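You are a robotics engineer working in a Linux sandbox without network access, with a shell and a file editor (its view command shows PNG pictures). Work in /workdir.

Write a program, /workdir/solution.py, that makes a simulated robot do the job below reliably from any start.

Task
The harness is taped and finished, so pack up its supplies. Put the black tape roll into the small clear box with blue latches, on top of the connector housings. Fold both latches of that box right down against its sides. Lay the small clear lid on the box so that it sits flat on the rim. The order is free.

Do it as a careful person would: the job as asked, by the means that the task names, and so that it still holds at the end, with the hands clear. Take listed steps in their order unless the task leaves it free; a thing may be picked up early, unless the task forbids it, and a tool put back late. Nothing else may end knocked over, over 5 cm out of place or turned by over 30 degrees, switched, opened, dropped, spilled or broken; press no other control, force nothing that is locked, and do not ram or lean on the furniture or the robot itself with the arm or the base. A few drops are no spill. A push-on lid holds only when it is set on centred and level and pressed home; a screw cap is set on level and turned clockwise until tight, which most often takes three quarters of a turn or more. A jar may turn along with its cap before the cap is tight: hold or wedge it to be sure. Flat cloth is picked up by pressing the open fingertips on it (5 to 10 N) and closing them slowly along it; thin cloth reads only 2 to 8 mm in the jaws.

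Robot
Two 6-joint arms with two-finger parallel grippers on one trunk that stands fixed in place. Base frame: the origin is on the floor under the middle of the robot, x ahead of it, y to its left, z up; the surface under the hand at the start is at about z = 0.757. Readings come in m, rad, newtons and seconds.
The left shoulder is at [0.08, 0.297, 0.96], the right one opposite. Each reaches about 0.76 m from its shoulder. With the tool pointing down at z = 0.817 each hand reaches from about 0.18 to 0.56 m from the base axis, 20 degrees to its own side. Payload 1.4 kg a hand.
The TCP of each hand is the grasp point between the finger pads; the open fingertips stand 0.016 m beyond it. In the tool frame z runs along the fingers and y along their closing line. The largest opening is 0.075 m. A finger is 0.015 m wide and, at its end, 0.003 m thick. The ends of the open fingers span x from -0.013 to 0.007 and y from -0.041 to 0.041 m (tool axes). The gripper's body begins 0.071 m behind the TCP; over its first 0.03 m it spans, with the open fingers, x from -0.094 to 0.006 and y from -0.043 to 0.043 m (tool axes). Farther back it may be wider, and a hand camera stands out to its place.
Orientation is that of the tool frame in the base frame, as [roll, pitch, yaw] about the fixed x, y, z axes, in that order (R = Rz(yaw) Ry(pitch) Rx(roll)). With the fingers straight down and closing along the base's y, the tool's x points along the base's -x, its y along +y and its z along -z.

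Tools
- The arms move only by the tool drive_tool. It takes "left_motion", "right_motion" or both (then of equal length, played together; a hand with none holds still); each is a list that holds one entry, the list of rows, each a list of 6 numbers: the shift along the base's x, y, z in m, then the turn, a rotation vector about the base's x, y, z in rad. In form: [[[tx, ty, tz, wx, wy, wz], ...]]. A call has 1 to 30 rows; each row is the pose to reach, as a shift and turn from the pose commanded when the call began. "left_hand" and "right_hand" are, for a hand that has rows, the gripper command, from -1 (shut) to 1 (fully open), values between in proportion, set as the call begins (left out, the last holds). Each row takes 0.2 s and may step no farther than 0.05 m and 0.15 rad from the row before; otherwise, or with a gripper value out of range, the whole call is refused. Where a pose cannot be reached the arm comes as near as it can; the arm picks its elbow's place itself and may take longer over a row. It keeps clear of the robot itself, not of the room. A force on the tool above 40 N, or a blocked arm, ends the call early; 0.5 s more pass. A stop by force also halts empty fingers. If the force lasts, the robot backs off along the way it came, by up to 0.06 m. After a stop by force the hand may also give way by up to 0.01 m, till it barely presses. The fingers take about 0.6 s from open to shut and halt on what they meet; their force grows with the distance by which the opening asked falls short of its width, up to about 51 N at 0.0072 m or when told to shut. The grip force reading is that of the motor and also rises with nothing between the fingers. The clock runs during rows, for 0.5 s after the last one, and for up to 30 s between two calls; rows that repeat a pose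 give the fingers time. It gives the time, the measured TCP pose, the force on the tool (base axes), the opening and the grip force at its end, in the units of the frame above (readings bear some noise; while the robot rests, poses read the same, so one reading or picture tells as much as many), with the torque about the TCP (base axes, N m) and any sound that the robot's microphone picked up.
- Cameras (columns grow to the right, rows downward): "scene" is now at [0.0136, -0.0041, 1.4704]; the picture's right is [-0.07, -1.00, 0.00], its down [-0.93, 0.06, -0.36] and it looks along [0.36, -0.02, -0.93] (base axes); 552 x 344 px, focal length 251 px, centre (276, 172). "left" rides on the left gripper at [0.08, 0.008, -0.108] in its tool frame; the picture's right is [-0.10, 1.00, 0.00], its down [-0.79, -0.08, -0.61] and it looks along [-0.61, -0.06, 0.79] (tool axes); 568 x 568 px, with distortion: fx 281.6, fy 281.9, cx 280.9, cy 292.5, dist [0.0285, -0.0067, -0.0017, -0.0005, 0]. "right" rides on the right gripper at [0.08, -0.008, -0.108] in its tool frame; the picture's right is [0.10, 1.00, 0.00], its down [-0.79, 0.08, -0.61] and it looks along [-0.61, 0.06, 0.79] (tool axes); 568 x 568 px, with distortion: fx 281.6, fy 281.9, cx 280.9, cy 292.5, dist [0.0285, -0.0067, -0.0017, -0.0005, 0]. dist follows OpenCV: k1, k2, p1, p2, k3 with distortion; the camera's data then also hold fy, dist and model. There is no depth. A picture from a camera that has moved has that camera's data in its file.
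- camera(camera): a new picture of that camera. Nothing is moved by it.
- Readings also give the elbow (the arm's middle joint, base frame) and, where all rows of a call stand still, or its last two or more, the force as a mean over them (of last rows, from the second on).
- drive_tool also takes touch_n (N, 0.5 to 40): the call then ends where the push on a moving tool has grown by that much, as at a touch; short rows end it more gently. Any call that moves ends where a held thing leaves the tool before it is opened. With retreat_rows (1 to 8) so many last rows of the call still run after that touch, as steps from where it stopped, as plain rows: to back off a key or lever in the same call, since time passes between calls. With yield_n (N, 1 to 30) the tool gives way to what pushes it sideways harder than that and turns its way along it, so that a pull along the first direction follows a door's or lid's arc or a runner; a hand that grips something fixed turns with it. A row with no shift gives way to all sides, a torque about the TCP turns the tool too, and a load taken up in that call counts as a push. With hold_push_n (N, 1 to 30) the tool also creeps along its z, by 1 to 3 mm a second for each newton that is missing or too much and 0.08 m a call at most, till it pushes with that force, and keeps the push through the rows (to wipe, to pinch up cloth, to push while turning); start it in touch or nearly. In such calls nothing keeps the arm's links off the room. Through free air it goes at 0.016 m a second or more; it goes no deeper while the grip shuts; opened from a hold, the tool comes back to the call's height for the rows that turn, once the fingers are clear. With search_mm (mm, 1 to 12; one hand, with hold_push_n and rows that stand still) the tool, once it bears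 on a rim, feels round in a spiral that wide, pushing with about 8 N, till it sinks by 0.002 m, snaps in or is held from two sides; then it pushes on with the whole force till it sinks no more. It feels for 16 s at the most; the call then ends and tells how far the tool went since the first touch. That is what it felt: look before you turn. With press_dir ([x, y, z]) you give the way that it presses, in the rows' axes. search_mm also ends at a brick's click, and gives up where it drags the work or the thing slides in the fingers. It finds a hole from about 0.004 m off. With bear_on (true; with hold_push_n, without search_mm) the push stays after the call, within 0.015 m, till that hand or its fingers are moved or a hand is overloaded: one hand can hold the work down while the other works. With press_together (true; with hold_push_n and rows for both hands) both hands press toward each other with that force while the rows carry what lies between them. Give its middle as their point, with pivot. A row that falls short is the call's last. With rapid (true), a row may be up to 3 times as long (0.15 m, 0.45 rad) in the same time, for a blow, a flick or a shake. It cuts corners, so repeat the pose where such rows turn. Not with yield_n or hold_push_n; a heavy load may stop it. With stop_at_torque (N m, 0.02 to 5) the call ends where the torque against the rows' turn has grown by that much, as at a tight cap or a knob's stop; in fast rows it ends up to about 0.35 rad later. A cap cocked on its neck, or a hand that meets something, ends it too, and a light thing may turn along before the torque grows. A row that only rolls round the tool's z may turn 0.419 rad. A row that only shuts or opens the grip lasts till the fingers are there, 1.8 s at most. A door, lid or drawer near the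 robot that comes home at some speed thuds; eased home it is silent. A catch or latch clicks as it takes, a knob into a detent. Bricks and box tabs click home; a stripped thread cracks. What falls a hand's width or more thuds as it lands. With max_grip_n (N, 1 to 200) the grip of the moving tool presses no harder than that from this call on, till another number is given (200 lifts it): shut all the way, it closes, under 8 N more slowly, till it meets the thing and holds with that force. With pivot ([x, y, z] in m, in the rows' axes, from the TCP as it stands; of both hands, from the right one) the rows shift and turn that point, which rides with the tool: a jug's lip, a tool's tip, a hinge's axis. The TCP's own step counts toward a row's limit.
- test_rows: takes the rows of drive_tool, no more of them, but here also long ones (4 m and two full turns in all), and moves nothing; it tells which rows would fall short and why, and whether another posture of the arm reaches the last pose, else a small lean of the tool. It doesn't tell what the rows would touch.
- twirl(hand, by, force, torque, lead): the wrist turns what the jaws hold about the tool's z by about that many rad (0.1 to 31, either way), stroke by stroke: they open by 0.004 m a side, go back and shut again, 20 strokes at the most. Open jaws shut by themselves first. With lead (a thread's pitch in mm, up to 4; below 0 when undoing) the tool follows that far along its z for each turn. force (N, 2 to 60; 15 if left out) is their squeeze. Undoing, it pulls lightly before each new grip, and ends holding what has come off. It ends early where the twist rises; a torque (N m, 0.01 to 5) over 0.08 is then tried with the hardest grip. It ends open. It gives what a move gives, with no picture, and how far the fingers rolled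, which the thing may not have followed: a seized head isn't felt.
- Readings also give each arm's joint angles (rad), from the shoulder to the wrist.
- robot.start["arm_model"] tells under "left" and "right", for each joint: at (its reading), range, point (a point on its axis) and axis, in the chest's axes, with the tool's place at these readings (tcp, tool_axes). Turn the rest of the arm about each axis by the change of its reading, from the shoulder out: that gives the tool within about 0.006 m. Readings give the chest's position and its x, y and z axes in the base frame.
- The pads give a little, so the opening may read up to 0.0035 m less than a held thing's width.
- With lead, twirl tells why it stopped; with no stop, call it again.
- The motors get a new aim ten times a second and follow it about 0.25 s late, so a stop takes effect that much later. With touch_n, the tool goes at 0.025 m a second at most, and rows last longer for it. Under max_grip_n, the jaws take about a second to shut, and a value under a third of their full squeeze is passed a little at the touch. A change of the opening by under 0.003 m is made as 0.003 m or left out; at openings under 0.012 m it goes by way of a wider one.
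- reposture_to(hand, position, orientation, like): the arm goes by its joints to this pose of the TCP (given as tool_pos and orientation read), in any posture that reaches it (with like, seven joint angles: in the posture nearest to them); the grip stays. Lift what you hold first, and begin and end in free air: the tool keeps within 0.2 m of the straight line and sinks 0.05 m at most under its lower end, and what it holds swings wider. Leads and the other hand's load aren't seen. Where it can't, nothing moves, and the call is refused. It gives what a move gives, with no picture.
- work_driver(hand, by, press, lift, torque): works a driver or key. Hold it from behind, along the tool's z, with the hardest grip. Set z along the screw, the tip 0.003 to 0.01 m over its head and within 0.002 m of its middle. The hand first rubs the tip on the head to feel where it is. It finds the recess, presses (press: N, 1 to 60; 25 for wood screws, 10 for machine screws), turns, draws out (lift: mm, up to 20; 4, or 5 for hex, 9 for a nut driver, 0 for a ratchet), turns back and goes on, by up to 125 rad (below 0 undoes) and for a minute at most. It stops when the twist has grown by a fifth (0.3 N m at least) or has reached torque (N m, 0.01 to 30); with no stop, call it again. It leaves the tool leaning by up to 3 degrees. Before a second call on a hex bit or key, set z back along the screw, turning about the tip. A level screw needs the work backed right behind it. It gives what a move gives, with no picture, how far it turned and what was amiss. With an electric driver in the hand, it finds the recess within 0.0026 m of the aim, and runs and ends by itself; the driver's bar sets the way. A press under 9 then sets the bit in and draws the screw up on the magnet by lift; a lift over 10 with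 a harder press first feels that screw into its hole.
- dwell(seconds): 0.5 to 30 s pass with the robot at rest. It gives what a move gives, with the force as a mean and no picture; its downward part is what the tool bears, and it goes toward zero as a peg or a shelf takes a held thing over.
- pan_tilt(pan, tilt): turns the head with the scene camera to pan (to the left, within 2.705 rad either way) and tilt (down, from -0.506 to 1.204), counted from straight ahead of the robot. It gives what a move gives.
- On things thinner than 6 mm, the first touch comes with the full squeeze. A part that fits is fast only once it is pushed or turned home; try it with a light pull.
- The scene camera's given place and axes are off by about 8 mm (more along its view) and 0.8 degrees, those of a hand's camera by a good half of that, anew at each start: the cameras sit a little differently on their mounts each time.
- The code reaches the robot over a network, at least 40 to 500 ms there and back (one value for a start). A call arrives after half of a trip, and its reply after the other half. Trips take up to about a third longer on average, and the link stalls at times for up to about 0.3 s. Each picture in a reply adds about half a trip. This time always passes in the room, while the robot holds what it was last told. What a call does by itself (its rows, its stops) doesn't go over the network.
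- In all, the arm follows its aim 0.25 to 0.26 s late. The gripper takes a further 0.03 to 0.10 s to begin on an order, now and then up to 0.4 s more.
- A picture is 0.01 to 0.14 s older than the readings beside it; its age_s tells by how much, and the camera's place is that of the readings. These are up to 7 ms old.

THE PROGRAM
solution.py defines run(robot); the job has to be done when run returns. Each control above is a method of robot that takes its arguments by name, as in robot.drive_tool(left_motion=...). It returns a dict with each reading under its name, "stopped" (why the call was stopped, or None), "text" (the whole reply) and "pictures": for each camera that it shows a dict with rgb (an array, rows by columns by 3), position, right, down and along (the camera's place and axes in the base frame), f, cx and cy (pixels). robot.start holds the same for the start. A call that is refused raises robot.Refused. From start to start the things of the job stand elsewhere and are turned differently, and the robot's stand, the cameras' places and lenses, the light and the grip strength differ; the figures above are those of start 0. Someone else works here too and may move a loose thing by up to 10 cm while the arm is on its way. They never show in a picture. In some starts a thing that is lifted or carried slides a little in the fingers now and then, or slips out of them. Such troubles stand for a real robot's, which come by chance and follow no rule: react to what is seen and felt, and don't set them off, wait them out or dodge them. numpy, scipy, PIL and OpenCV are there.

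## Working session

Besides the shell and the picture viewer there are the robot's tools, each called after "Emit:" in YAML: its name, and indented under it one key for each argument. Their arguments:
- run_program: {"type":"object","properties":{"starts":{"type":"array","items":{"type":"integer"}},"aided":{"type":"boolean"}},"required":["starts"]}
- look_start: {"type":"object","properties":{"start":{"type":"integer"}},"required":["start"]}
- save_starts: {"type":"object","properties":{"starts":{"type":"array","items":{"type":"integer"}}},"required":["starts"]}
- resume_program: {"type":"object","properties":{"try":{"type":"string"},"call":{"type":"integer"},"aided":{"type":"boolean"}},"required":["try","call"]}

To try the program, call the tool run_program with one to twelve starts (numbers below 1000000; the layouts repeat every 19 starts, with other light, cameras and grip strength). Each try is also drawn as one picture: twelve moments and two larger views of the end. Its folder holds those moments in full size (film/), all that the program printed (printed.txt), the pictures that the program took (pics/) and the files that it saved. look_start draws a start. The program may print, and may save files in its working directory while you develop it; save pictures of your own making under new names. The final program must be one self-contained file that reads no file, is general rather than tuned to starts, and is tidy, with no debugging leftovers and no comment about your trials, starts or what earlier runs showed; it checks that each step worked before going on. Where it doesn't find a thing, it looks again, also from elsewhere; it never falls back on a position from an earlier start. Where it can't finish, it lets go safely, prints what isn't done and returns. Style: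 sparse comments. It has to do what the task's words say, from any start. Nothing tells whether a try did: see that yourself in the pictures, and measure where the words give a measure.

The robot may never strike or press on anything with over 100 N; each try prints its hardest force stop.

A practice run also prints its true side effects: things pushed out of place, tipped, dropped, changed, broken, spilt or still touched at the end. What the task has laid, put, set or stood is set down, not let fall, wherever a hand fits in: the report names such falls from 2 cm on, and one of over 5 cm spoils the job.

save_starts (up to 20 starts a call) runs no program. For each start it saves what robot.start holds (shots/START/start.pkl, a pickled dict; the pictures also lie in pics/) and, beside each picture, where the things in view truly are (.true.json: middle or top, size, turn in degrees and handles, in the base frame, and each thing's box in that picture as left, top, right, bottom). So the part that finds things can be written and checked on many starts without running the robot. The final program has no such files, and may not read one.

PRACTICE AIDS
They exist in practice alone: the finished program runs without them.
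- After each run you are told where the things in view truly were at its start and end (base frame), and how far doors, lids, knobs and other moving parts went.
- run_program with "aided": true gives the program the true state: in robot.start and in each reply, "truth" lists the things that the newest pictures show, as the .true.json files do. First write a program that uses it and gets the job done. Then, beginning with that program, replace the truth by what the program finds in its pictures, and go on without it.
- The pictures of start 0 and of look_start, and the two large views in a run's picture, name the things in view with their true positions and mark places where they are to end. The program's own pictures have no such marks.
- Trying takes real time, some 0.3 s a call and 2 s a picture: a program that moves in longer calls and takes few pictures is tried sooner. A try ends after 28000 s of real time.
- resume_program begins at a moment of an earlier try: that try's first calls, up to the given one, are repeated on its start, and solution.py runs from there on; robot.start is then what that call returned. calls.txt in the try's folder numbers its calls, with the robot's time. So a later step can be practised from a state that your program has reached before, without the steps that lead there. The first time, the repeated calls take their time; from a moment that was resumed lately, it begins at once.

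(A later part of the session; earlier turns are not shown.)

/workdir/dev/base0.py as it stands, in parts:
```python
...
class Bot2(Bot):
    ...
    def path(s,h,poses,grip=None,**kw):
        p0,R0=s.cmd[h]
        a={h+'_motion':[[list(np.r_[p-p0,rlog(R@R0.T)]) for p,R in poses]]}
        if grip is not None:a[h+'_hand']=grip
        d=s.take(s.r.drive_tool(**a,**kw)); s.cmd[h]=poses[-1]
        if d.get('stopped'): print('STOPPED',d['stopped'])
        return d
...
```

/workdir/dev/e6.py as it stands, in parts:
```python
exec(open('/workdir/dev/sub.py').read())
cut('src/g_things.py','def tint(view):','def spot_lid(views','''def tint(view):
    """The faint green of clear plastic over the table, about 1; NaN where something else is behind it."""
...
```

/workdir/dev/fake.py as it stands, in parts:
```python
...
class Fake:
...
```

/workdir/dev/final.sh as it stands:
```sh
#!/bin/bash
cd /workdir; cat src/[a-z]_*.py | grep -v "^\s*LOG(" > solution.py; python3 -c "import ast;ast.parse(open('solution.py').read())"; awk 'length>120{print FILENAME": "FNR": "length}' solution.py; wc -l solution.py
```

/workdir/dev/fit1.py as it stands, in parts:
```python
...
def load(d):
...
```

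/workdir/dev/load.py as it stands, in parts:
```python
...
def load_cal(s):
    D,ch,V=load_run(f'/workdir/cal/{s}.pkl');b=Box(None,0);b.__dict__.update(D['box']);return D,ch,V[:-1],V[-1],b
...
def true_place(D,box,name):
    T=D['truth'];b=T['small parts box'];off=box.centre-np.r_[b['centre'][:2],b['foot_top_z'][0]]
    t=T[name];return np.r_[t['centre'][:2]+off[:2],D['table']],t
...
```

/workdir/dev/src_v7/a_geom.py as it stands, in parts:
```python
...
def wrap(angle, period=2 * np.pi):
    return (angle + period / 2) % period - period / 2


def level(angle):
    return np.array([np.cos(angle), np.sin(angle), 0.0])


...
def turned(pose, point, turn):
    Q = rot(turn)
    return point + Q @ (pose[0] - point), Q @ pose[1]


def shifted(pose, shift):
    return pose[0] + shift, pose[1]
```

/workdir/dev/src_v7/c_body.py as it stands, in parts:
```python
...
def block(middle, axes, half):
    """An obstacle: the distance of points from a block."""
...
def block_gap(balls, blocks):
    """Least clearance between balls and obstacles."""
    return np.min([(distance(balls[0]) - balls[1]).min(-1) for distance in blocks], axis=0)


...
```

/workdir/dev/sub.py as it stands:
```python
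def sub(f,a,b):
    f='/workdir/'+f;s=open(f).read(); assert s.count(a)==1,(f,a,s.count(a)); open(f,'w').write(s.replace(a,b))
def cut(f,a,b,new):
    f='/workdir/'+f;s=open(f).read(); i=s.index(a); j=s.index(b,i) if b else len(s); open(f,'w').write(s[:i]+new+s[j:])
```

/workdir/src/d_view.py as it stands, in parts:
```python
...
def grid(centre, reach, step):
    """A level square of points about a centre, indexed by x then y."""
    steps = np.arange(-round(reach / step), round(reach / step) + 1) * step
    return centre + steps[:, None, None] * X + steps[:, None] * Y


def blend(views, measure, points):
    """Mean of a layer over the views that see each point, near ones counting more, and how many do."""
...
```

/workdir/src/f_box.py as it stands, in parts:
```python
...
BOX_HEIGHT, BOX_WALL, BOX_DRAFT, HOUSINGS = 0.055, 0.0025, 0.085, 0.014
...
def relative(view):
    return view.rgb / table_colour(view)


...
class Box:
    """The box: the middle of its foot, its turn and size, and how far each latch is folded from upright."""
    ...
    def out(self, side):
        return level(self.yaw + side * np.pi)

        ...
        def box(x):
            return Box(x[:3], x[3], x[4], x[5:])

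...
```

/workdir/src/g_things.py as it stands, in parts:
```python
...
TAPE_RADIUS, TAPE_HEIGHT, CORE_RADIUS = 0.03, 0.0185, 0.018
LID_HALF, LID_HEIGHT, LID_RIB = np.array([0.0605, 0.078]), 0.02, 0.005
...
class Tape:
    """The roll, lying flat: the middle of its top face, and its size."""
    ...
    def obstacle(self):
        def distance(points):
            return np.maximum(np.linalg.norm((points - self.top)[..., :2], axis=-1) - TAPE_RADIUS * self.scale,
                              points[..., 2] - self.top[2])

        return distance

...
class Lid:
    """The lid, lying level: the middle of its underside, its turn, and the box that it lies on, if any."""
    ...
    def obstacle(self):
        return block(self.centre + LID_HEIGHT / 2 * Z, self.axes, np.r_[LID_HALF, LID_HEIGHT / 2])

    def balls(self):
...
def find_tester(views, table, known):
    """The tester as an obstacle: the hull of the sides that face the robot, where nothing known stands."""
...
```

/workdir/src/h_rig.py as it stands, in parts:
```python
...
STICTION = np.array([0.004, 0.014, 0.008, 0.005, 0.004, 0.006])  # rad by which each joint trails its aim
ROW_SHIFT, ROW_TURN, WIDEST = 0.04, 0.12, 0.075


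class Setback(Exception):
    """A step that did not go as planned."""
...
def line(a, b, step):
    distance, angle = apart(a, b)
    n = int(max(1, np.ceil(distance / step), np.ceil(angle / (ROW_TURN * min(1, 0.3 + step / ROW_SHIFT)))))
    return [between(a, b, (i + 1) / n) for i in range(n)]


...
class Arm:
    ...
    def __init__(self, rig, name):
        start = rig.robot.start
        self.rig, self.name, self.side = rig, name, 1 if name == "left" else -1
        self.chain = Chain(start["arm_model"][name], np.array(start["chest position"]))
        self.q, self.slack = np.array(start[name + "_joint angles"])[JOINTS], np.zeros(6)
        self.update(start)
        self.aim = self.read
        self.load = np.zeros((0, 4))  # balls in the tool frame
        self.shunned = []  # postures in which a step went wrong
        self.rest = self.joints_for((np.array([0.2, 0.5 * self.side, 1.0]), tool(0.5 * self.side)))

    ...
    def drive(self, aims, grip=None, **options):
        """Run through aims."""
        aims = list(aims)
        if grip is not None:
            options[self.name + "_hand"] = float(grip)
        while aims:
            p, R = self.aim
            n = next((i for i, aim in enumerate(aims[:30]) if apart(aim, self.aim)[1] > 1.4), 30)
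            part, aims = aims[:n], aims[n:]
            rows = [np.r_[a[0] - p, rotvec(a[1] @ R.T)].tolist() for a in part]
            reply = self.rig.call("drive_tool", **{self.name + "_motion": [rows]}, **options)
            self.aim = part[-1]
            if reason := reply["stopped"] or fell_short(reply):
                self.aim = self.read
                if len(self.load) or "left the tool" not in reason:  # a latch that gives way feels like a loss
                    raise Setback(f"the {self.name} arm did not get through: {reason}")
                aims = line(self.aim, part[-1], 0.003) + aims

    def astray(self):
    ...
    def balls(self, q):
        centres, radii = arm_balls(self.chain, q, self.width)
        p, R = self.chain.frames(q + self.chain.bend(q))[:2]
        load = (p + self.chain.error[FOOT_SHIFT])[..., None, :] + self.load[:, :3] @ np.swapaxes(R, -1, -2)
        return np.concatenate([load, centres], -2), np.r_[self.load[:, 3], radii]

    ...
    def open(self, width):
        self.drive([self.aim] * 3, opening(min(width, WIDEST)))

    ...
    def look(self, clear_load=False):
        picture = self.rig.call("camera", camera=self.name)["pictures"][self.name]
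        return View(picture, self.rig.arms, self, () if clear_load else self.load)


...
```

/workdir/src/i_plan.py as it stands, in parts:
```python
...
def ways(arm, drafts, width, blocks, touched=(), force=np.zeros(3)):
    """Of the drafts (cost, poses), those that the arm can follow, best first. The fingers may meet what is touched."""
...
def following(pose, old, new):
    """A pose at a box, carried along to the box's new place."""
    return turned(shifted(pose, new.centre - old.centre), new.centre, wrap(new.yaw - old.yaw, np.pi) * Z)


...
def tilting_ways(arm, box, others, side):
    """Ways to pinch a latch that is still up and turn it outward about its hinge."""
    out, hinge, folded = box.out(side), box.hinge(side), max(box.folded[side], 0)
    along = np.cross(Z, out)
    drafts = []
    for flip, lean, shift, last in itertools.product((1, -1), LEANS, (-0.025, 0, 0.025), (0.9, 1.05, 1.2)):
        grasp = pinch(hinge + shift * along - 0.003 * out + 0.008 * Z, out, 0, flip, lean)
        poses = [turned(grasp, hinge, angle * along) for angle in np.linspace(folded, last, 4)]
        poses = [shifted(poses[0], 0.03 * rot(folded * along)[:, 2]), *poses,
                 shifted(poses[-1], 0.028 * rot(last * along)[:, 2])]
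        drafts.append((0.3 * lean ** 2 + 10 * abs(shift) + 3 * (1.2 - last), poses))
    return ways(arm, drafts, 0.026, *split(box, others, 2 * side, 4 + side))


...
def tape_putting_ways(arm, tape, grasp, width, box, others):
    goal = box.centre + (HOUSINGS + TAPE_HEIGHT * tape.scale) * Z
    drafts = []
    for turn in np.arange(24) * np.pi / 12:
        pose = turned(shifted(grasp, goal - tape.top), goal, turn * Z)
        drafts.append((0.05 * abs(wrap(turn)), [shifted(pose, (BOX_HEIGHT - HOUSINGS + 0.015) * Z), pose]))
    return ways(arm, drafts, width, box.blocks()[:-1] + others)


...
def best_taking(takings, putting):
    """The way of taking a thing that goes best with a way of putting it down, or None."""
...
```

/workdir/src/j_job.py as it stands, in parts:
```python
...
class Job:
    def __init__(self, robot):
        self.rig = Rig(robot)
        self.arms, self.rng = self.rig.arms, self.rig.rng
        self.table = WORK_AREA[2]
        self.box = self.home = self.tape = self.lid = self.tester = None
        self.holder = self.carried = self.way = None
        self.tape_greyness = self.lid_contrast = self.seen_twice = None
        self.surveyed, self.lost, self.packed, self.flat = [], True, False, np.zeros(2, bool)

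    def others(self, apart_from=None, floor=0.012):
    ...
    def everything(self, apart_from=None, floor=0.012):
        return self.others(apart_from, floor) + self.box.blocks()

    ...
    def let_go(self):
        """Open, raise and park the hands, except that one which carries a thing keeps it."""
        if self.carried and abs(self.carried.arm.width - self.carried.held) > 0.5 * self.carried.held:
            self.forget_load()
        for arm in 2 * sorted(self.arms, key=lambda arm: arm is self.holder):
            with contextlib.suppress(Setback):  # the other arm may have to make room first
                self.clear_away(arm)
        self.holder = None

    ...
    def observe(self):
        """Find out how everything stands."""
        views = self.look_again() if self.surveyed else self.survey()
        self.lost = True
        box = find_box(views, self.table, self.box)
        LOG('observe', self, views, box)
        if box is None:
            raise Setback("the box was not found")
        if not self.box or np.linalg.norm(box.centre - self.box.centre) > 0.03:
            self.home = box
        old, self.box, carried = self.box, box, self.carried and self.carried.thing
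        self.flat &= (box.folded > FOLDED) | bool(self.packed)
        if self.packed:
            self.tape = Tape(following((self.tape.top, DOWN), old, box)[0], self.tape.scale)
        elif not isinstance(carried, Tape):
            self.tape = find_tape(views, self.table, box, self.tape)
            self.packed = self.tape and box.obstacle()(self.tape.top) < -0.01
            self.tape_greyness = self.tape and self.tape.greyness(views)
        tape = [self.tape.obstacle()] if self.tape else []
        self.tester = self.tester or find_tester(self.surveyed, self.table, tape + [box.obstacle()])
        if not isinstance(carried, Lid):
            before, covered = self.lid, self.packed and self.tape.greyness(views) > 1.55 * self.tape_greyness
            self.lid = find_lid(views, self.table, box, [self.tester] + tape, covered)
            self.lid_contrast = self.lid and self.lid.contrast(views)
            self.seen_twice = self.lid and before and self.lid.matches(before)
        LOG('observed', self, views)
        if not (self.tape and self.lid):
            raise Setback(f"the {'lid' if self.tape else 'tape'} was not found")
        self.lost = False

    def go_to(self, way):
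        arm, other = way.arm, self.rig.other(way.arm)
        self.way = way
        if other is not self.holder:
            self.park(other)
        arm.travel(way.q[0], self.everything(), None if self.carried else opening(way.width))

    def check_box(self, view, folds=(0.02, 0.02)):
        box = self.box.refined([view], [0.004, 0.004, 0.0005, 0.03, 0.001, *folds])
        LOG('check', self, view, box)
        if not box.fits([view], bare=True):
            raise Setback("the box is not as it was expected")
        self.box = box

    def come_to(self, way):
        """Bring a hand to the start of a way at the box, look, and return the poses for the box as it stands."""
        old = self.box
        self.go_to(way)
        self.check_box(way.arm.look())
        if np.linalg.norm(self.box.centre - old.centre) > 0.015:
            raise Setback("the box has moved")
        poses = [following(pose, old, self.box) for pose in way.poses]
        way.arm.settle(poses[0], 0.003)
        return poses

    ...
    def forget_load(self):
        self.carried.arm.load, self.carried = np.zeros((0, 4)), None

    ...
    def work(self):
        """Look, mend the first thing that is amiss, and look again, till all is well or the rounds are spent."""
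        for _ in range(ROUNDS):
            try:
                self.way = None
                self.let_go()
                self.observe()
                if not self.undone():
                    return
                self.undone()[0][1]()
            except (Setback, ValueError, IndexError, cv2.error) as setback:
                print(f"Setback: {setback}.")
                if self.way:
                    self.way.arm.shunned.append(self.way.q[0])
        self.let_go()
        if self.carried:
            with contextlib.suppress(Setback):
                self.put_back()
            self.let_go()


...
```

Emit:
run_program:
  starts: [1010,1008,1020,1005,193]
  aided: true

```text
start 1010: the program ran to its end; ended at 805 s after 423 calls; force stops 0; side effects: none; picture: runs/053_start1010/film.png
truly, at the start (base frame, m): left latch of the small parts box middle [0.605, 0.087, 0.833], turned to 180.0 degrees (shut 0.0, open 180.0); right latch of the small parts box middle [0.485, 0.124, 0.833], turned to 180.0 degrees (shut 0.0, open 180.0); insulating tape middle [0.638, -0.168, 0.778], turned -126.0 degrees; small parts box middle [0.545, 0.105, 0.796], turned 163.0 degrees; small box lid middle [0.357, -0.04, 0.779], turned 84.0 degrees; small box rim top [0.545, 0.105, 0.824], turned 163.0 degrees; connector housing middle [0.511, 0.1, 0.778], turned -88.0 degrees; connector housing middle [0.502, 0.071, 0.778], turned 140.0 degrees; connector housing middle [0.52, 0.129, 0.778], turned -99.0 degrees; connector housing middle [0.529, 0.158, 0.778], turned 91.0 degrees; connector housing middle [0.531, 0.062, 0.778], turned -128.0 degrees; connector housing middle [0.54, 0.091, 0.778], turned 162.0 degrees; connector housing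 middle [0.55, 0.12, 0.778], turned -178.0 degrees; connector housing middle [0.559, 0.149, 0.778], turned 70.0 degrees; connector housing middle [0.561, 0.052, 0.778], turned -83.0 degrees; connector housing middle [0.57, 0.082, 0.778], turned -39.0 degrees
truly, at the end (base frame, m): left latch of the small parts box middle [0.61, 0.088, 0.803], turned to -0.0 degrees (shut 0.0, open 180.0); right latch of the small parts box middle [0.486, 0.128, 0.803], turned to -0.0 degrees (shut 0.0, open 180.0); insulating tape middle [0.545, 0.106, 0.792], turned -84.0 degrees; small parts box middle [0.548, 0.108, 0.796], turned 162.0 degrees; small box lid middle [0.548, 0.111, 0.834], turned -18.0 degrees; small box rim top [0.548, 0.108, 0.824], turned 162.0 degrees
truly, parts that move: left latch of the small parts box turns from 0 (shut) to 180 (open) degrees: 180 at the start, -0 to 180 on the way, -0 at the end; right latch of the small parts box turns from 0 (shut) to 180 (open) degrees: 180 at the start, -0 to 180 on the way, -0 at the end; tester power switch turns from -22 (shut) to 22 (open) degrees: -22 at the start, -22 to -22 on the way, -22 at the end; test button slides from 0 (shut) to 4 (open) mm: -0 at the start, -0 to -0 on the way, -0 at the end
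['the lid is not where it was seen.'] []  lid 1 -3 z 65 yaw 0 tilt 0

start 1008: the program ran to its end; ended at 757 s after 369 calls; force stops 0; side effects: none; picture: runs/053_start1008/film.png
truly, at the start (base frame, m): left latch of the small parts box middle [0.555, 0.182, 0.825], turned to 180.0 degrees (shut 0.0, open 180.0); right latch of the small parts box middle [0.436, 0.222, 0.825], turned to 180.0 degrees (shut 0.0, open 180.0); insulating tape middle [0.665, -0.026, 0.77], turned 11.0 degrees; small parts box middle [0.495, 0.202, 0.789], turned 161.0 degrees; small box lid middle [0.339, 0.052, 0.771], turned 57.0 degrees; small box rim top [0.495, 0.202, 0.816], turned 161.0 degrees; connector housing middle [0.462, 0.198, 0.77], turned -90.0 degrees; connector housing middle [0.452, 0.169, 0.77], turned 138.0 degrees; connector housing middle [0.471, 0.226, 0.77], turned -100.0 degrees; connector housing middle [0.481, 0.255, 0.77], turned 90.0 degrees; connector housing middle [0.491, 0.188, 0.77], turned 161.0 degrees; connector housing middle [0.481, 0.159, 0.77], turned -130.0 degrees; connector housing middle [0.5, 0.217, 0.77], turned -180.0 degrees; connector housing middle [0.51, 0.246, 0.77], turned 68.0 degrees; connector housing middle [0.519, 0.178, 0.77], turned -40.0 degrees; connector housing middle [0.51, 0.149, 0.77], turned -85.0 degrees
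truly, at the end (base frame, m): left latch of the small parts box middle [0.559, 0.181, 0.796], turned to -0.0 degrees (shut 0.0, open 180.0); right latch of the small parts box middle [0.436, 0.224, 0.796], turned to -0.0 degrees (shut 0.0, open 180.0); insulating tape middle [0.508, 0.205, 0.784], turned 28.0 degrees; small parts box middle [0.498, 0.203, 0.789], turned 161.0 degrees; small box lid middle [0.495, 0.201, 0.826], turned -20.0 degrees; small box rim top [0.498, 0.203, 0.816], turned 161.0 degrees; small black harness plug middle [0.546, 0.379, 0.764], turned 136.0 degrees; connector housing middle [0.484, 0.255, 0.77], turned 90.0 degrees; connector housing middle [0.475, 0.228, 0.77], turned -99.0 degrees; connector housing middle [0.464, 0.199, 0.77], turned -90.0 degrees; connector housing middle [0.512, 0.249, 0.77], turned 69.0 degrees
truly, parts that move: left latch of the small parts box turns from 0 (shut) to 180 (open) degrees: 180 at the start, -0 to 180 on the way, -0 at the end; right latch of the small parts box turns from 0 (shut) to 180 (open) degrees: 180 at the start, -0 to 180 on the way, -0 at the end; tester power switch turns from -22 (shut) to 22 (open) degrees: -22 at the start, -22 to -22 on the way, -22 at the end; test button slides from 0 (shut) to 4 (open) mm: -0 at the start, -0 to -0 on the way, -0 at the end
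[] []  lid 2 3 z 65 yaw -1 tilt 0

start 1020: the program ran to its end; ended at 793 s after 407 calls; force stops 0; side effects: none; picture: runs/053_start1020/film.png
truly, at the start (base frame, m): left latch of the small parts box middle [0.524, 0.163, 0.823], turned to 180.0 degrees (shut 0.0, open 180.0); right latch of the small parts box middle [0.476, 0.047, 0.823], turned to 180.0 degrees (shut 0.0, open 180.0); insulating tape middle [0.705, -0.119, 0.769], turned -23.0 degrees; small parts box middle [0.5, 0.105, 0.787], turned -113.0 degrees; small box lid middle [0.46, -0.168, 0.769], turned -164.0 degrees; small box rim top [0.5, 0.105, 0.814], turned -113.0 degrees; connector housing middle [0.446, 0.095, 0.768], turned 175.0 degrees; connector housing middle [0.474, 0.083, 0.768], turned -14.0 degrees; connector housing middle [0.458, 0.123, 0.768], turned 154.0 degrees; connector housing middle [0.502, 0.071, 0.768], turned -4.0 degrees; connector housing middle [0.486, 0.111, 0.768], turned -94.0 degrees; connector housing middle [0.53, 0.059, 0.768], turned -136.0 degrees; connector housing middle [0.514, 0.099, 0.768], turned -113.0 degrees; connector housing middle [0.47, 0.151, 0.768], turned -112.0 degrees; connector housing middle [0.498, 0.139, 0.768], turned 136.0 degrees; connector housing middle [0.542, 0.087, 0.768], turned -44.0 degrees
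truly, at the end (base frame, m): left latch of the small parts box middle [0.525, 0.165, 0.793], turned to -0.0 degrees (shut 0.0, open 180.0); right latch of the small parts box middle [0.475, 0.045, 0.793], turned to -0.0 degrees (shut 0.0, open 180.0); insulating tape middle [0.5, 0.102, 0.782], turned 54.0 degrees; small parts box middle [0.5, 0.105, 0.787], turned -113.0 degrees; small box lid middle [0.503, 0.103, 0.824], turned -113.0 degrees; small box rim top [0.5, 0.105, 0.814], turned -113.0 degrees
truly, parts that move: left latch of the small parts box turns from 0 (shut) to 180 (open) degrees: 180 at the start, -0 to 180 on the way, -0 at the end; right latch of the small parts box turns from 0 (shut) to 180 (open) degrees: 180 at the start, -0 to 180 on the way, -0 at the end; test button slides from 0 (shut) to 4 (open) mm: -0 at the start, -0 to -0 on the way, -0 at the end; tester power switch turns from -22 (shut) to 22 (open) degrees: -22 at the start, -22 to -22 on the way, -22 at the end
['the right arm did not get through: stopped in row 4 (right hand): the ', 'the left arm did not get through: stopped in row 4 (left hand): the he'] []  lid 1 4 z 65 yaw 0 tilt 0

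start 1005: the program ran to its end; ended at 629 s after 320 calls; force stops 0; side effects: none; picture: runs/053_start1005/film.png
truly, at the start (base frame, m): left latch of the small parts box middle [0.527, 0.065, 0.824], turned to 180.0 degrees (shut 0.0, open 180.0); right latch of the small parts box middle [0.426, -0.01, 0.824], turned to 180.0 degrees (shut 0.0, open 180.0); insulating tape middle [0.424, -0.313, 0.77], turned -138.0 degrees; small parts box middle [0.477, 0.028, 0.788], turned -144.0 degrees; small box lid middle [0.339, -0.19, 0.77], turned -37.0 degrees; small box rim top [0.477, 0.028, 0.815], turned -144.0 degrees; connector housing middle [0.425, 0.046, 0.769], turned 145.0 degrees; connector housing middle [0.45, 0.064, 0.769], turned 123.0 degrees; connector housing middle [0.443, 0.022, 0.769], turned -45.0 degrees; connector housing middle [0.474, 0.082, 0.769], turned -143.0 degrees; connector housing middle [0.468, 0.04, 0.769], turned -124.0 degrees; connector housing middle [0.461, -0.003, 0.769], turned -35.0 degrees; connector housing middle [0.492, 0.058, 0.769], turned 105.0 degrees; connector housing middle [0.486, 0.015, 0.769], turned -144.0 degrees; connector housing middle [0.479, -0.027, 0.769], turned -167.0 degrees; connector housing middle [0.51, 0.033, 0.769], turned 15.0 degrees
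truly, at the end (base frame, m): left latch of the small parts box middle [0.531, 0.063, 0.795], turned to -0.0 degrees (shut 0.0, open 180.0); right latch of the small parts box middle [0.424, -0.009, 0.795], turned to -0.0 degrees (shut 0.0, open 180.0); insulating tape middle [0.478, 0.025, 0.783], turned -139.0 degrees; small parts box middle [0.477, 0.027, 0.788], turned -146.0 degrees; small box lid middle [0.476, 0.027, 0.825], turned 33.0 degrees; small box rim top [0.477, 0.027, 0.815], turned -146.0 degrees; small plug housing middle [0.577, -0.566, 0.777], turned 108.0 degrees; small plug housing middle [0.575, -0.577, 0.777], turned 159.0 degrees; grey lead terminal farther from the olive bench middle [0.511, -0.284, 0.762], turned 162.0 degrees
truly, parts that move: left latch of the small parts box turns from 0 (shut) to 180 (open) degrees: 180 at the start, -0 to 180 on the way, -0 at the end; right latch of the small parts box turns from 0 (shut) to 180 (open) degrees: 180 at the start, -0 to 180 on the way, -0 at the end; test button slides from 0 (shut) to 4 (open) mm: -0 at the start, -0 to -0 on the way, -0 at the end; tester power switch turns from -22 (shut) to 22 (open) degrees: -22 at the start, -22 to -22 on the way, -22 at the end
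[] []  lid 1 -1 z 65 yaw -1 tilt 0

start 193: the program ran to its end; ended at 1018 s after 514 calls; force stops 0; side effects: none; picture: runs/053_start193/film.png
truly, at the start (base frame, m): left latch of the small parts box middle [0.605, 0.087, 0.833], turned to 180.0 degrees (shut 0.0, open 180.0); right latch of the small parts box middle [0.485, 0.124, 0.833], turned to 180.0 degrees (shut 0.0, open 180.0); insulating tape middle [0.638, -0.168, 0.778], turned -126.0 degrees; small parts box middle [0.545, 0.105, 0.796], turned 163.0 degrees; small box lid middle [0.357, -0.04, 0.779], turned 84.0 degrees; small box rim top [0.545, 0.105, 0.824], turned 163.0 degrees; connector housing middle [0.529, 0.158, 0.778], turned 91.0 degrees; connector housing middle [0.52, 0.129, 0.778], turned -99.0 degrees; connector housing middle [0.502, 0.071, 0.778], turned 140.0 degrees; connector housing middle [0.559, 0.149, 0.778], turned 70.0 degrees; connector housing middle [0.55, 0.12, 0.778], turned -178.0 degrees; connector housing middle [0.54, 0.091, 0.778], turned 162.0 degrees; connector housing middle [0.531, 0.062, 0.778], turned -128.0 degrees; connector housing middle [0.588, 0.14, 0.778], turned 163.0 degrees; small black harness plug middle [0.587, 0.298, 0.772], turned 131.0 degrees; connector housing middle [0.579, 0.111, 0.778], turned 51.0 degrees
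truly, at the end (base frame, m): left latch of the small parts box middle [0.606, 0.093, 0.803], turned to -0.0 degrees (shut 0.0, open 180.0); right latch of the small parts box middle [0.484, 0.136, 0.803], turned to -0.0 degrees (shut 0.0, open 180.0); insulating tape middle [0.546, 0.115, 0.792], turned -60.0 degrees; small parts box middle [0.545, 0.114, 0.796], turned 161.0 degrees; small box lid middle [0.545, 0.116, 0.834], turned 161.0 degrees; small box rim top [0.545, 0.114, 0.824], turned 161.0 degrees
truly, parts that move: left latch of the small parts box turns from 0 (shut) to 180 (open) degrees: 180 at the start, -0 to 180 on the way, -0 at the end; right latch of the small parts box turns from 0 (shut) to 180 (open) degrees: 180 at the start, -0 to 180 on the way, -0 at the end; test button slides from 0 (shut) to 4 (open) mm: -0 at the start, -0 to -0 on the way, -0 at the end; tester power switch turns from -22 (shut) to 22 (open) degrees: -22 at the start, -22 to -22 on the way, -22 at the end
['the right arm did not get through: stopped in row 5 (right hand): the ', 'the box is out of reach.', 'the box is not as it was expected.'] []  lid 1 -2 z 65 yaw 0 tilt 0
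```

```bash
cd /workdir && for s in 1020 193; do grep -v "SNAP\|TEXT" runs/053_start$s/log.txt | sed -n '/^tape/,$p' | sed 's/folds.*agree//; s/array//g' | cut -c1-170; echo; done; grep -h "^lid\|^  tape" runs/053_start{1010,1008,1005}/log.txt | sed 's/array//g; s/| true tape.*lid/|/'| cut -c1-130
```

```text
tape (([-0., -1.,  4.]), 0.139) (([2., 0., 4.]), 0.144) tape 126 276 z 10 yaw -90 tilt 0
grasped  r tipz 9.3 tape 131 276 z 10 yaw 82 tilt 1 w 16.1 F [-4. -1.  1.] | box [0.5, 0.105] -113.0 tilt 0
   STOPPED drive_tool stopped in row 4 (right hand): the held thing left the tool; the commanded pose is now the measured one
Setback: the right arm did not get through: stopped in row 4 (right hand): the held thing left the tool; the commanded pose is now the measured one.
obs2 8 err -1 1 -0.0  [1.   0.94] box 500 105 -113
  tape [0. 0. 4.] 0.18 lid [ -0.  -1. -10.] -0.5 0.42 0.56 | true tape 74 233 z 11 yaw -76 tilt 3  lid 267 70 z 10 yaw -51 tilt 0
tape (([0., 0., 4.]), 0.06) (([3., 2., 4.]), 0.153) tape 74 233 z 11 yaw -76 tilt 3
grasped  r tipz 9.5 tape 76 234 z 11 yaw -75 tilt 3 w 61.2 F [ 5.  2. -1.] | box [0.5, 0.105] -113.0 tilt 0
chk err 1 1 -1.6  [0.77 0.95] box 500 105 -113
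lowered  r tipz 29.4 tape 2 1 z 24 yaw -13 tilt 2 w 60.1 F [ 0. -1.  1.] | box [0.5, 0.105] -113.0 tilt 0
obs3 8 err -1 1 0.2  [0.99 0.94] box 500 105 -113
  tape [-0. -0. 10.] 0.28 lid [ -1.   1. -10.] -0.5 0.39 0.72 | true tape 2 1 z 23 yaw -13 tilt 0  lid 267 70 z 10 yaw -51 tilt 0
lid 0.46 (([ -2.,  -2., -10.]), -0.5) (([ -1.,   1., -10.]), -0.5)
grasped  l tipz 15.9  lid 267 70 z 10 yaw -51 tilt 0 w 5.1 F [ 3. -5.  0.] | box [0.5, 0.105] -113.0 tilt 0
   STOPPED drive_tool stopped in row 4 (left hand): the held thing left the tool; the commanded pose is now the measured one
Setback: the left arm did not get through: stopped in row 4 (left hand): the held thing left the tool; the commanded pose is now the measured one.
obs4 8 err -1 0 0.2  [0.99 0.95] box 500 105 -113
  tape [-0. -1. 11.] 0.29 lid [ -1.   1. -10.] -0.9 0.37 0.61 | true tape 2 1 z 23 yaw -13 tilt 0  lid 289 50 z 10 yaw -42 tilt 0
lid 0.68 (([ -1.,   1., -10.]), -0.9) (([ -1.,   1., -10.]), -0.9)
grasped  r tipz 13.3  lid 289 52 z 10 yaw -43 tilt 0 w 5.3 F [ 1. -1.  1.] | box [0.5, 0.105] -113.0 tilt 0
tape (([ 1., -2.,  8.]), 0.098) (([-0., -1., 11.]), 0.022) tape 2 1 z 23 yaw -13 tilt 0
over     r tipz 73.9  lid 4 1 z 68 yaw 0 tilt 2 w 5.2 F [-3. -4. -1.] | box [0.5, 0.105] -113.0 tilt 0
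home     r tipz 69.9  lid 1 2 z 66 yaw 0 tilt 1 w 5.2 F [ 4.  5. -0.] | box [0.5, 0.105] -113.0 tilt 0
obs5 8 err -1 1 0.4  [0.82 0.95] box 500 105 -113
  tape [-0.  0. 11.] 0.08 lid [-1. -1. -9.] 0.4 0.44 0.64 | true tape 3 1 z 23 yaw -13 tilt 0  lid 1 4 z 65 yaw 0 tilt 0

tape (([-1.,  1.,  8.]), 0.211) (([ 2., -1.,  6.]), 0.23) tape -172 237 z 9 yaw 72 tilt 0
grasped  r tipz 10.6 tape -172 235 z 9 yaw 72 tilt 0 w 60.1 F [5. 2. 2.] | box [0.548, 0.11] 162.0 tilt 0
   STOPPED drive_tool stopped in row 5 (right hand): the held thing left the tool; the commanded pose is now the measured one
Setback: the right arm did not get through: stopped in row 5 (right hand): the held thing left the tool; the commanded pose is now the measured one.
obs3 5 err -0 -0 0.3  [0.94 1.  ] box 548 110 162
  tape [ 11. -92.   4.] 0.00 lid [ -2.  -0. -10.] -0.3 0.55 0.85 | true tape -135 153 z 11 yaw -88 tilt 3  lid 135 202 z 10 yaw -78 tilt 0
chk err 2 0 0.1  [0.95 0.94] box 548 110 162
lowered  r tipz 24.5 tape -135 153 z 11 yaw -88 tilt 3 w 0.0 F [-8. -7. -1.] | box [0.548, 0.11] 162.0 tilt 0
obs4 8 err -0 0 -0.6  [0.92 1.  ] box 545 114 161
  tape [-3.  2.  8.] 0.21 lid [  0.   0. -10.] -0.3 0.58 0.98 | true tape -142 153 z 11 yaw -87 tilt 3  lid 128 207 z 10 yaw -77 tilt 0
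tape (([-3.,  2.,  8.]), 0.018) (([1., 7., 4.]), 0.15) tape -142 153 z 11 yaw -87 tilt 3
grasped  r tipz 3.7 tape -139 152 z 11 yaw -86 tilt 3 w 60.8 F [8. 2. 1.] | box [0.545, 0.114] 161.0 tilt 0
Setback: the box is out of reach.
obs5 8 err -0 -0 -0.3  [0.93 0.98] box 545 114 161
  tape [-2. -0.  8.] 0.28 lid [ -2.   1. -10.] -0.3 0.58 0.93 | true tape -142 155 z 11 yaw -86 tilt 3  lid 128 207 z 10 yaw -77 tilt 0
tape (([-2., -0.,  8.]), 0.144) (([2., 1., 6.]), 0.171) tape -142 155 z 11 yaw -86 tilt 3
grasped  r tipz 6.0 tape -142 155 z 11 yaw -86 tilt 3 w 60.8 F [6. 2. 0.] | box [0.545, 0.114] 161.0 tilt 0
chk err -2 -9 -0.9  [0.5  0.57] box 545 114 161
Setback: the box is not as it was expected.
obs6 5 err 1 1 0.1  [0.95 1.  ] box 545 114 161
  tape [  84. -187.  -72.] -0.01 lid [ -1.  -2. -10.] -0.3 0.72 1.00 | true tape -4 4 z 89 yaw -41 tilt 2  lid 128 207 z 10 yaw -77 tilt 0
chk err -0 2 0.1  [0.8  0.78] box 545 114 161
lowered  r tipz 21.0 tape 3 2 z 24 yaw -40 tilt 3 w 60.8 F [10.  8. -0.] | box [0.545, 0.114] 161.0 tilt 0
obs7 8 err -0 -0 -0.5  [0.94 1.  ] box 545 114 161
  tape [-1. -0.  9.] 0.31 lid [ -2.   0. -10.] -0.3 0.58 0.99 | true tape -1 -1 z 23 yaw -41 tilt 0  lid 128 207 z 10 yaw -77 tilt 0
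lid 0.82 (([  3.,   2., -10.]), -0.3) (([ -2.,   0., -10.]), -0.3)
grasped  l tipz 12.0  lid 128 206 z 10 yaw -77 tilt 0 w 5.1 F [ 2. -3. -0.] | box [0.545, 0.114] 161.0 tilt 0
tape (([-1., -0.,  9.]), 0.083) (([-1., -0.,  9.]), 0.079) tape -1 -1 z 23 yaw -41 tilt 0
over     l tipz 72.4  lid 1 -3 z 72 yaw 0 tilt 2 w 5.1 F [ 3. -2.  1.] | box [0.545, 0.114] 161.0 tilt 0
home     l tipz 66.6  lid 1 -3 z 67 yaw 0 tilt 1 w 5.1 F [ 4. -2. -0.] | box [0.545, 0.114] 161.0 tilt 0
obs8 8 err -0 0 -0.4  [0.93 0.92] box 545 114 161
  tape [-1.  0.  8.] 0.07 lid [  1.  -0. -10.] -0.4 0.63 0.96 | true tape -1 -1 z 23 yaw -41 tilt 0  lid 1 -2 z 65 yaw 0 tilt 0

  tape [-1.  0.  8.] 0.19 lid [  0.   2. -10.] -0.3 0.33 0.52 | 137 194 z 10 yaw -79 tilt 0
  tape [-1.  1.  7.] 0.24 lid [  1.   1. -10.] -0.9 0.35 0.31 | 13 236 z 10 yaw -47 tilt 0
  tape [-1.  1.  8.] 0.17 lid [  1.   0. -10.] -0.3 0.27 0.40 | 136 200 z 10 yaw -78 tilt 0
  tape [-0. -0.  9.] 0.32 lid [  0.   1. -10.] -0.3 0.32 0.37 | 136 200 z 10 yaw -78 tilt 0
lid 0.08 (([ -1.,   2., -10.]), 0.5) (([  0.,   1., -10.]), -0.3)
  tape [-0. -0.  9.] 0.30 lid [  0.   1. -10.] -0.3 0.32 0.35 | 136 200 z 10 yaw -78 tilt 0
lid 0.39 (([ -2.,   1., -10.]), 0.1) (([  0.,   1., -10.]), -0.3)
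  tape [ 0. -0.  9.] 0.09 lid [  1.  -0. -10.] -0.4 0.26 0.56 | 1 -3 z 65 yaw 0 tilt 0
  tape [-2. -1.  7.] 0.21 lid [  0.  -1. -10.] -0.9 0.37 0.78 | 99 193 z 10 yaw 76 tilt 0
  tape [-1. -2.  7.] 0.14 lid [  0.  -1. -10.] -1.4 0.38 0.74 | 14 205 z 10 yaw -82 tilt 0
  tape [5. 0. 6.] 0.26 lid [  2.   0. -10.] -0.9 0.30 0.37 | 101 195 z 10 yaw 76 tilt 0
  tape [-2.  0.  9.] 0.27 lid [ -2.  -2. -10.] 0.3 0.35 0.68 | 101 195 z 10 yaw 76 tilt 0
lid 0.43 (([  1.,  -2., -10.]), -0.1) (([ -2.,  -2., -10.]), 0.3)
  tape [-3.  0.  9.] 0.05 lid [ 1. -0. -9.] 1.4 0.38 0.82 | 2 3 z 65 yaw -1 tilt 0
  tape [4. 1. 9.] 0.23 lid [  3.  -0. -10.] 0.2 0.48 0.82 | 240 95 z 10 yaw -73 tilt 0
  tape [ 4. -0.  8.] 0.23 lid [  2.  -1. -10.] 0.2 0.52 0.74 | 236 103 z 10 yaw -71 tilt 0
  tape [-1.  1. 10.] 0.27 lid [  1.  -1. -10.] 0.2 0.54 0.87 | 236 103 z 10 yaw -71 tilt 0
lid 0.89 (([  1.,  -2., -10.]), 1.1) (([  1.,  -1., -10.]), 0.2)
  tape [-1.  1. 11.] 0.08 lid [-1. -0. -9.] 1.9 0.54 0.88 | 1 -1 z 65 yaw -1 tilt 0
```

```bash
cd /workdir && export OMP_NUM_THREADS=1 OPENBLAS_NUM_THREADS=1 && cat > dev/t67.py <<'EOF'
# disturbances seen so far: jumps of true positions between observations
exec(open('/workdir/dev/load.py').read())
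for run in sorted(glob.glob('/workdir/runs/0[345]*_*')):
    prev=None
    for n in range(0,20):
        f=f'{run}/obs{n}.pkl'
        if not os.path.exists(f): continue
        D=pickle.load(open(f,'rb'));T=D['truth']
        if prev:
            for k in ('small parts box','insulating tape','small box lid'):
                a,b=np.array(prev[k]['centre']),np.array(T[k]['centre'])
                if np.linalg.norm(a-b)>0.02 and abs(a[2]-b[2])<0.005 and (k=='small parts box' or a[2]-D['table0']<0.015): print(run[14:17],run[23:],k[-4:],(a[:2]*1e3).astype(int),((b-a)[:2]*1e3).astype(int),round(wrap(T[k]['yaw']-prev[k]['yaw'],360)),end=' | ')
        prev=T
EOF
python3 dev/t67.py
```

```text
033 7  box [580 -37] [ 30 -18] 3 | 033 7  box [610 -55] [ 44 -29] 0 | 038 4 tape [ 540 -100] [-49  23] 1 | 038 6  box [506 -70] [ 15 -15] -2 | 038 7  lid [ 342 -174] [62 23] -4 | 042 10  lid [346 -60] [ 60 -56] 0 | 042 12  lid [ 329 -186] [ 75 -32] 0 | 042 3  lid [357 -40] [ 48 -26] -1 | 042 8  box [567  39] [-18 -11] -8 | 042 8  box [548  28] [36  0] -1 | 043 1 tape [653 -24] [ 17 -13] 7 | 043 14  lid [ 369 -139] [ 67 -66] -1 | 048 35 tape [ 518 -238] [-41 -50] 0 | 053 1020 tape [ 705 -119] [-18  65] 14 | 053 1020  lid [ 460 -168] [-27 -12] 9 | 053 193 tape [ 638 -168] [-9 91] 20 | 
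```

```bash
cd /workdir && export OMP_NUM_THREADS=1 OPENBLAS_NUM_THREADS=1 && cat > /tmp/e.py <<'EOF'
import sys; sys.path.insert(0,'/workdir/dev')
from sub import *
cut('src/i_plan.py','    goal = box.centre + (HOUSINGS','    return ways(arm, drafts, width, box.blocks()[:-1]','''    drafts = []
    for k, reach in (0, 0), (0, 0.009), (1, 0.018), (2, 0.009), (3, 0.018):
        goal = box.centre + reach * level(box.yaw + k * np.pi / 2) + (HOUSINGS + TAPE_HEIGHT * tape.scale) * Z
        for turn in np.arange(-12, 12) * np.pi / 12:
            pose = turned(shifted(grasp, goal - tape.top), goal, turn * Z)
            drafts.append((0.05 * abs(turn) + 0.4 * (reach > 0), [shifted(pose, BOX_HEIGHT * Z), pose]))
''')
sub('src/h_rig.py','''                if len(self.load) or "left the tool" not in reason:  # a latch that gives way feels like a loss
                    raise Setback(f"the {self.name} arm did not get through: {reason}")
                aims = line(self.aim, part[-1], 0.003) + aims
''','''                if "left the tool" not in reason:
                    raise Setback(f"the {self.name} arm did not get through: {reason}")
                if len(self.load):
                    self.load = NO_LOAD
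                    raise Setback(f"a thing slipped from the {self.name} hand")
                aims = line(self.aim, part[-1], 0.003) + aims  # a latch that gives way feels like a loss
''')
sub('src/h_rig.py','self.load = np.zeros((0, 4))','self.load = NO_LOAD')
sub('src/h_rig.py','WIDEST = 0.04, 0.12, 0.075\n','WIDEST = 0.04, 0.12, 0.075\nNO_LOAD = np.zeros((0, 4))\n')
sub('src/j_job.py','self.carried = np.zeros((0, 4)), None','self.carried = NO_LOAD, None')
sub('src/j_job.py','''        if self.carried and abs(self.carried.arm.width - self.carried.held) > 0.5 * self.carried.held:
            self.forget_load()
''','''        if self.carried:
            arm, held = self.carried.arm, self.carried.held
            if not len(arm.load) or abs(arm.width - held) > 0.5 * held:
                self.forget_load()
''')
EOF
python3 /tmp/e.py; cat > dev/t68.py <<'EOF'
exec(open('/workdir/dev/load.py').read());exec(open('/workdir/dev/fake.py').read())
LOG=lambda *a:None
rng=np.random.default_rng(int(sys.argv[1]))
def make(s):
    D,ch,V,sc,b=load_cal(s);job=Job(Fake(s))
    for a in job.arms: a.chain.error=ch[a.name].error
    job.table=D['table'];job.box=Box(b.centre,b.yaw,1,(np.pi,np.pi))
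    c,t=true_place(D,b,'insulating tape');job.tape=Tape(c+TAPE_HEIGHT*Z,t['size'][0]/0.06)
    c,t=true_place(D,b,'small box lid');job.lid=Lid(c,np.radians(t['yaw']))
    job.tester=find_tester(V,job.table,[job.tape.obstacle(),job.box.obstacle()])
    def floor(v):
        c=relative(v);return (c[...,1]>1.25*c[...,0]).astype(float)
    def on_table(p): return blend(V,floor,grid(np.r_[p[:2],job.table],0.02,0.01))[0].mean()<0.2
    return job,on_table
def plan(job,thing,tw,pw):
    blocks,others=job.everything(thing,-0.005),job.others(thing)
    return best_taking((w for a in job.arms for w in tw(a,thing,blocks)),lambda w:pw(w.arm,thing,w.poses[1],w.width,job.box,others)),[len(tw(a,thing,blocks)) for a in job.arms]
if __name__=='__main__':
  for s in range(int(sys.argv[1]),19,2):
    job,on_table=make(s);B,Tp,L=job.box,job.tape,job.lid;out=[];n=0;t0=time.time()
    for what in 'btl':
        for a in np.arange(6)*np.pi/3+rng.uniform(0,1):
            d=0.09*level(a);job.box,job.tape,job.lid=B,Tp,L
            if what=='b': th=job.box=Box(B.centre+d,B.yaw,1,B.folded);p=th.centre;balls=Lid(p,B.yaw).balls();obs=job.others(None,-0.05)
            if what=='t': th=job.tape=Tape(Tp.top+d,Tp.scale);p=th.top;balls=th.balls();obs=job.others(th,-0.05)+[B.obstacle()]
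            if what=='l': th=job.lid=Lid(L.centre+d,L.yaw);p=th.centre;balls=th.balls();obs=job.others(th,-0.05)+[B.obstacle()]
            if not on_table(p) or block_gap((balls[:,:3],balls[:,3]),obs)<-0.003: continue
            n+=1
            if what!='l':
                w,k=plan(job,job.tape,tape_taking_ways,tape_putting_ways)
                if not w: out.append((what,(p[:2]*100).round().tolist(),'tape',k))
            if what!='t':
                job.tape=Tape(job.box.centre+0.03*Z)
                w,k=plan(job,job.lid,lid_taking_ways,lid_putting_ways)
                if not w: out.append((what,(p[:2]*100).round().tolist(),'lid',k))
    print(s,n,round(time.time()-t0),out,flush=True)
EOF
(timeout 570 python3 dev/t68.py 0 & timeout 570 python3 dev/t68.py 1; wait)
```

```text
1 9 5 []
0 12 10 []
3 12 6 [('b', [59.0, 18.0], 'tape', [0, 44])]
5 9 5 []
2 12 13 []
7 14 8 [('b', [67.0, -3.0], 'lid', [62, 142])]
9 15 8 []
4 15 10 []
11 12 6 []
13 14 5 [('t', [73.0, -3.0], 'tape', [0, 0])]
6 13 15 []
15 11 4 [('t', [71.0, -1.0], 'tape', [0, 0])]
8 13 12 [('b', [62.0, 11.0], 'tape', [0, 450]), ('b', [65.0, 2.0], 'tape', [0, 450])]
17 12 12 []
10 14 6 [('t', [71.0, -0.0], 'tape', [0, 0])]
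12 14 6 [('b', [58.0, -2.0], 'tape', [0, 0])]
14 12 4 [('t', [74.0, 0.0], 'tape', [0, 0])]
16 13 10 [('b', [57.0, 17.0], 'tape', [0, 407])]
18 14 9 []
```

```bash
cd /workdir && (cat runs/033_start7/log.txt 2>/dev/null || cat runs/033_start7/printed.txt) | grep -v SNAP | sed -n '8,26p' | cut -c1-220; echo; grep -v SNAP runs/042_start8/log.txt | sed -n '3,22p' | cut -c1-220
```

```text
chk err 2 -1 0.6 folds 1 -3 true 0 0 agree 13466/14063 2430/2896 box 580 -34 145
took l w 2.7; held l w 2.7; chk err 4 2 -0.9 folds 1 -3 true 0 0 agree 945/1540 3582/5379 box 580 -37 145
pinched r w 8.7; tilted r w 8.7; chk err 4 2 -0.4 folds 66 -3 true 68 0 agree 928/1376 3492/4303 box 577 -37 145
chk err 4 1 -0.4 folds 67 -3 true 68 0 agree 2175/2496 4528/5880 box 578 -37 145
2 a 55 r 18 d -0; 2 a 57 r 18 d 0; 5 a 61 r 18 d 0; 7 a 65 r 18 d 0; 10 a 67 r 19 d 0; 12 a 73 r 19 d 0; 15 a 106 r 23 d 0; 15 a 112 r 21 d 0; 17 a 117 r 19 d 0; 20 a 122 r 16 d 0; 22 a 131 r 16 d 0; chk err 3 2 -1.4 fol
Setback: a latch did not go far enough.
obs2 4 err 2 -1 0.2 folds 105 2 true 105 0 agree 1.73 0.74 box 580 -37 146
  tape [1. 0. 8.] 0.36 lid [ 1. -2. -9.] -0.2 [24. 26. 18. 15.] | true tape -109 142 z 9 yaw 47 tilt 0  lid 121 247 z 10 yaw -33 tilt 0
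chk err 2 -2 0.1 folds 105 1 true 105 0 agree 1261/1585 2933/4213 box 580 -37 146
took r w 2.7; held r w 2.7; chk err 3 -1 0.3 folds 105 1 true 105 0 agree 3005/3198 1668/2881 box 580 -39 146
2 a 93 r 22 d -0; 2 a 99 r 20 d -0; 5 a 104 r 20 d -0; 7 a 108 r 21 d -0; 10 a 110 r 21 d -0; 12 a 110 r 21 d -0; 15 a 115 r 22 d -1; 17 a 125 r 23 d -1; 17 a 133 r 23 d -1; 17 a 133 r 22 d -1; 20 a 139 r 20 d -2; chk er
chk err 1 2 0.2 folds 135 -0 true 133 0 agree 4631/5151 5316/7475 box 584 -41 145
shut 7   r tip -4 -5 folds [133.   0.] w 0.0 F [-3. -2.  2.] | box [0.617, -0.059] 146.0 tilt 0
shut 12  r tip -3 -8 folds [136.   0.] w 0.0 F [4. 3. 2.] | box [0.607, -0.054] 144.0 tilt 0
shut 17  r tip -4 -19 folds [136.   0.] w 0.0 F [-0.  1.  1.] | box [0.604, -0.054] 145.0 tilt 16
Setback: a latch was not squeezed flat.
obs3 8 err 0 -1 0.3 folds 136 2 true 136 0 agree 0.93 0.70 box 610 -55 149
  tape [ 1. -0.  7.] 0.26 lid [ 1. -1. -9.] 0.4 [19. 29. 15. 15.] | true tape -67 148 z 9 yaw 44 tilt 0  lid 168 240 z 10 yaw -36 tilt 0
chk err -0 1 -1.0 folds 135 -0 true 136 0 agree 3892/4516 4845/6847 box 610 -55 149

chk err 2 1 -1.2 folds 0 -7 true 0 0 agree [0.91 0.8 ] box 567 39 159
took r w 2.4; held r w 2.4; chk err 0 3 0.6 folds 1 -7 true 0 0 agree [0.85 0.82] box 569 42 158
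pinched l w 8.8; tilted l w 8.4; chk err -1 5 0.1 folds 68 -7 true 70 0 agree [0.81 0.7 ] box 567 42 159
chk err 2 1 1.0 folds 68 -9 true 70 0 agree [0.96 0.85] box 567 42 158
2 a 60 o 14; 2 a 61 o 15; 5 a 62 o 16; 7 a 64 o 17; 10 a 92 o 23; 10 a 112 o 22; 10 a 122 o 19; 10 a 125 o 18; 12 a 140 o 18; chk err 2 -1 0.5 folds 150 -10 true 146 0 agree [0.98 0.87] box 567 42 158
chk err -2 2 -2.7 folds 147 -9 true 146 0 agree [0.76 0.73] box 567 41 158
bite     r tip -3 -6 folds [173.   0.] w 16.0 F [ 0. -0.  5.] | box [0.566, 0.044] 155.0 tilt 6
   TEXT 117 right hand out of reach, approached as far as the arm can: row 1 (row 1: the arm can't take that pose from this posture; short by 0.0 m and 0.105 rad)
Setback: the right arm did not get through: out of reach.
obs1 8 err -1 1 -0.1 folds 178 -1 true 180 0 agree [0.93 0.85] box 548 28 151
  tape [-2.  1.  9.] 0.30 lid [-2.  2. -9.] -0.5 [12. 27. 18.  8.] | true tape -83 244 z 9 yaw -29 tilt 0  lid 68 228 z 10 yaw -24 tilt 0
chk err -2 3 0.4 folds 177 -2 true 180 0 agree [0.76 0.66] box 548 28 151
bite     r tip -8 7 folds [180.   0.] w 12.8 F [3. 1. 4.] | box [0.555, 0.039] 151.0 tilt 12
   TEXT 157 right hand out of reach, approached as far as the arm can: row 1 (row 1: the arm can't take that pose from this posture; short by 0.0 m and 0.052 rad)
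flat     r tip -1 -16 folds [180.   0.] w 12.8 F [-2. -0.  0.] | box [0.55, 0.043] 151.0 tilt 1
chk err -9 -8 1.4 folds 178 -3 true 180 0 agree [0.58 0.67] box 550 43 150
chk err 1 0 0.7 folds 178 -2 true 180 0 agree [0.96 0.97] box 550 43 150
took l w 2.4; held l w 2.4; chk err 2 4 1.1 folds 177 -1 true 180 0 agree [0.76 0.42] box 548 42 151
pinched r w 8.0; tilted r w 8.4; chk err 4 4 0.0 folds 177 70 true 180 47 agree [0.94 0.58] box 549 41 152
   STOPPED drive_tool stopped in row 6 (right hand): the held thing left the tool; the commanded pose is now the measured one
```

```bash
cd /workdir && cat > /tmp/e.py <<'EOF'
import sys; sys.path.insert(0,'/workdir/dev')
from sub import *
sub('src/g_things.py','''        return block(self.centre + LID_HEIGHT / 2 * Z, self.axes, np.r_[LID_HALF, LID_HEIGHT / 2])
''','''        whole = block(self.centre + LID_HEIGHT / 2 * Z, self.axes, np.r_[LID_HALF, LID_HEIGHT / 2])
        hollow = block(self.centre, self.axes, np.r_[LID_HALF - LID_RIB, np.inf])
        return lambda points: np.maximum(whole(points), -hollow(points))
''')
j='src/j_job.py'
sub(j,'''        if not self.box or np.linalg.norm(box.centre - self.box.centre) > 0.03:
            self.home = box
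        old, self.box, carried = self.box, box, self.carried and self.carried.thing
''','''        if not self.box or not self.at_box and np.linalg.norm(box.centre - self.box.centre) > 0.03:
            self.home = box  # it stays where someone else has put it
        old, self.box, self.at_box, carried = self.box, box, False, self.carried and self.carried.thing
''')
sub(j,'''        old = self.box
        self.go_to(way)
        self.check_box(way.arm.look())
''','''        old, self.at_box = self.box, bool(self.holder)
        self.go_to(way)
        self.check_box(way.arm.look())
''')
sub(j,'''        poses = [following(pose, old, self.box) for pose in way.poses]
        way.arm.settle''','''        poses, self.at_box = [following(pose, old, self.box) for pose in way.poses], True
        way.arm.settle''')
sub(j,'''        self.tape_greyness = self.lid_contrast = self.seen_twice = None
        self.surveyed, self.lost, self.packed, self.flat = [], True, False, np.zeros(2, bool)
''','''        self.tape_greyness = self.lid_contrast = None
        self.at_box = self.packed = self.seen_twice = False
        self.surveyed, self.lost, self.flat = [], True, np.zeros(2, bool)
''')
EOF
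python3 /tmp/e.py; bash dev/final.sh; python3 dev/unused.py; bash dev/build.sh x12
```

```text
1965 solution.py
unused def run
unused attrs set()
undefined set()
```

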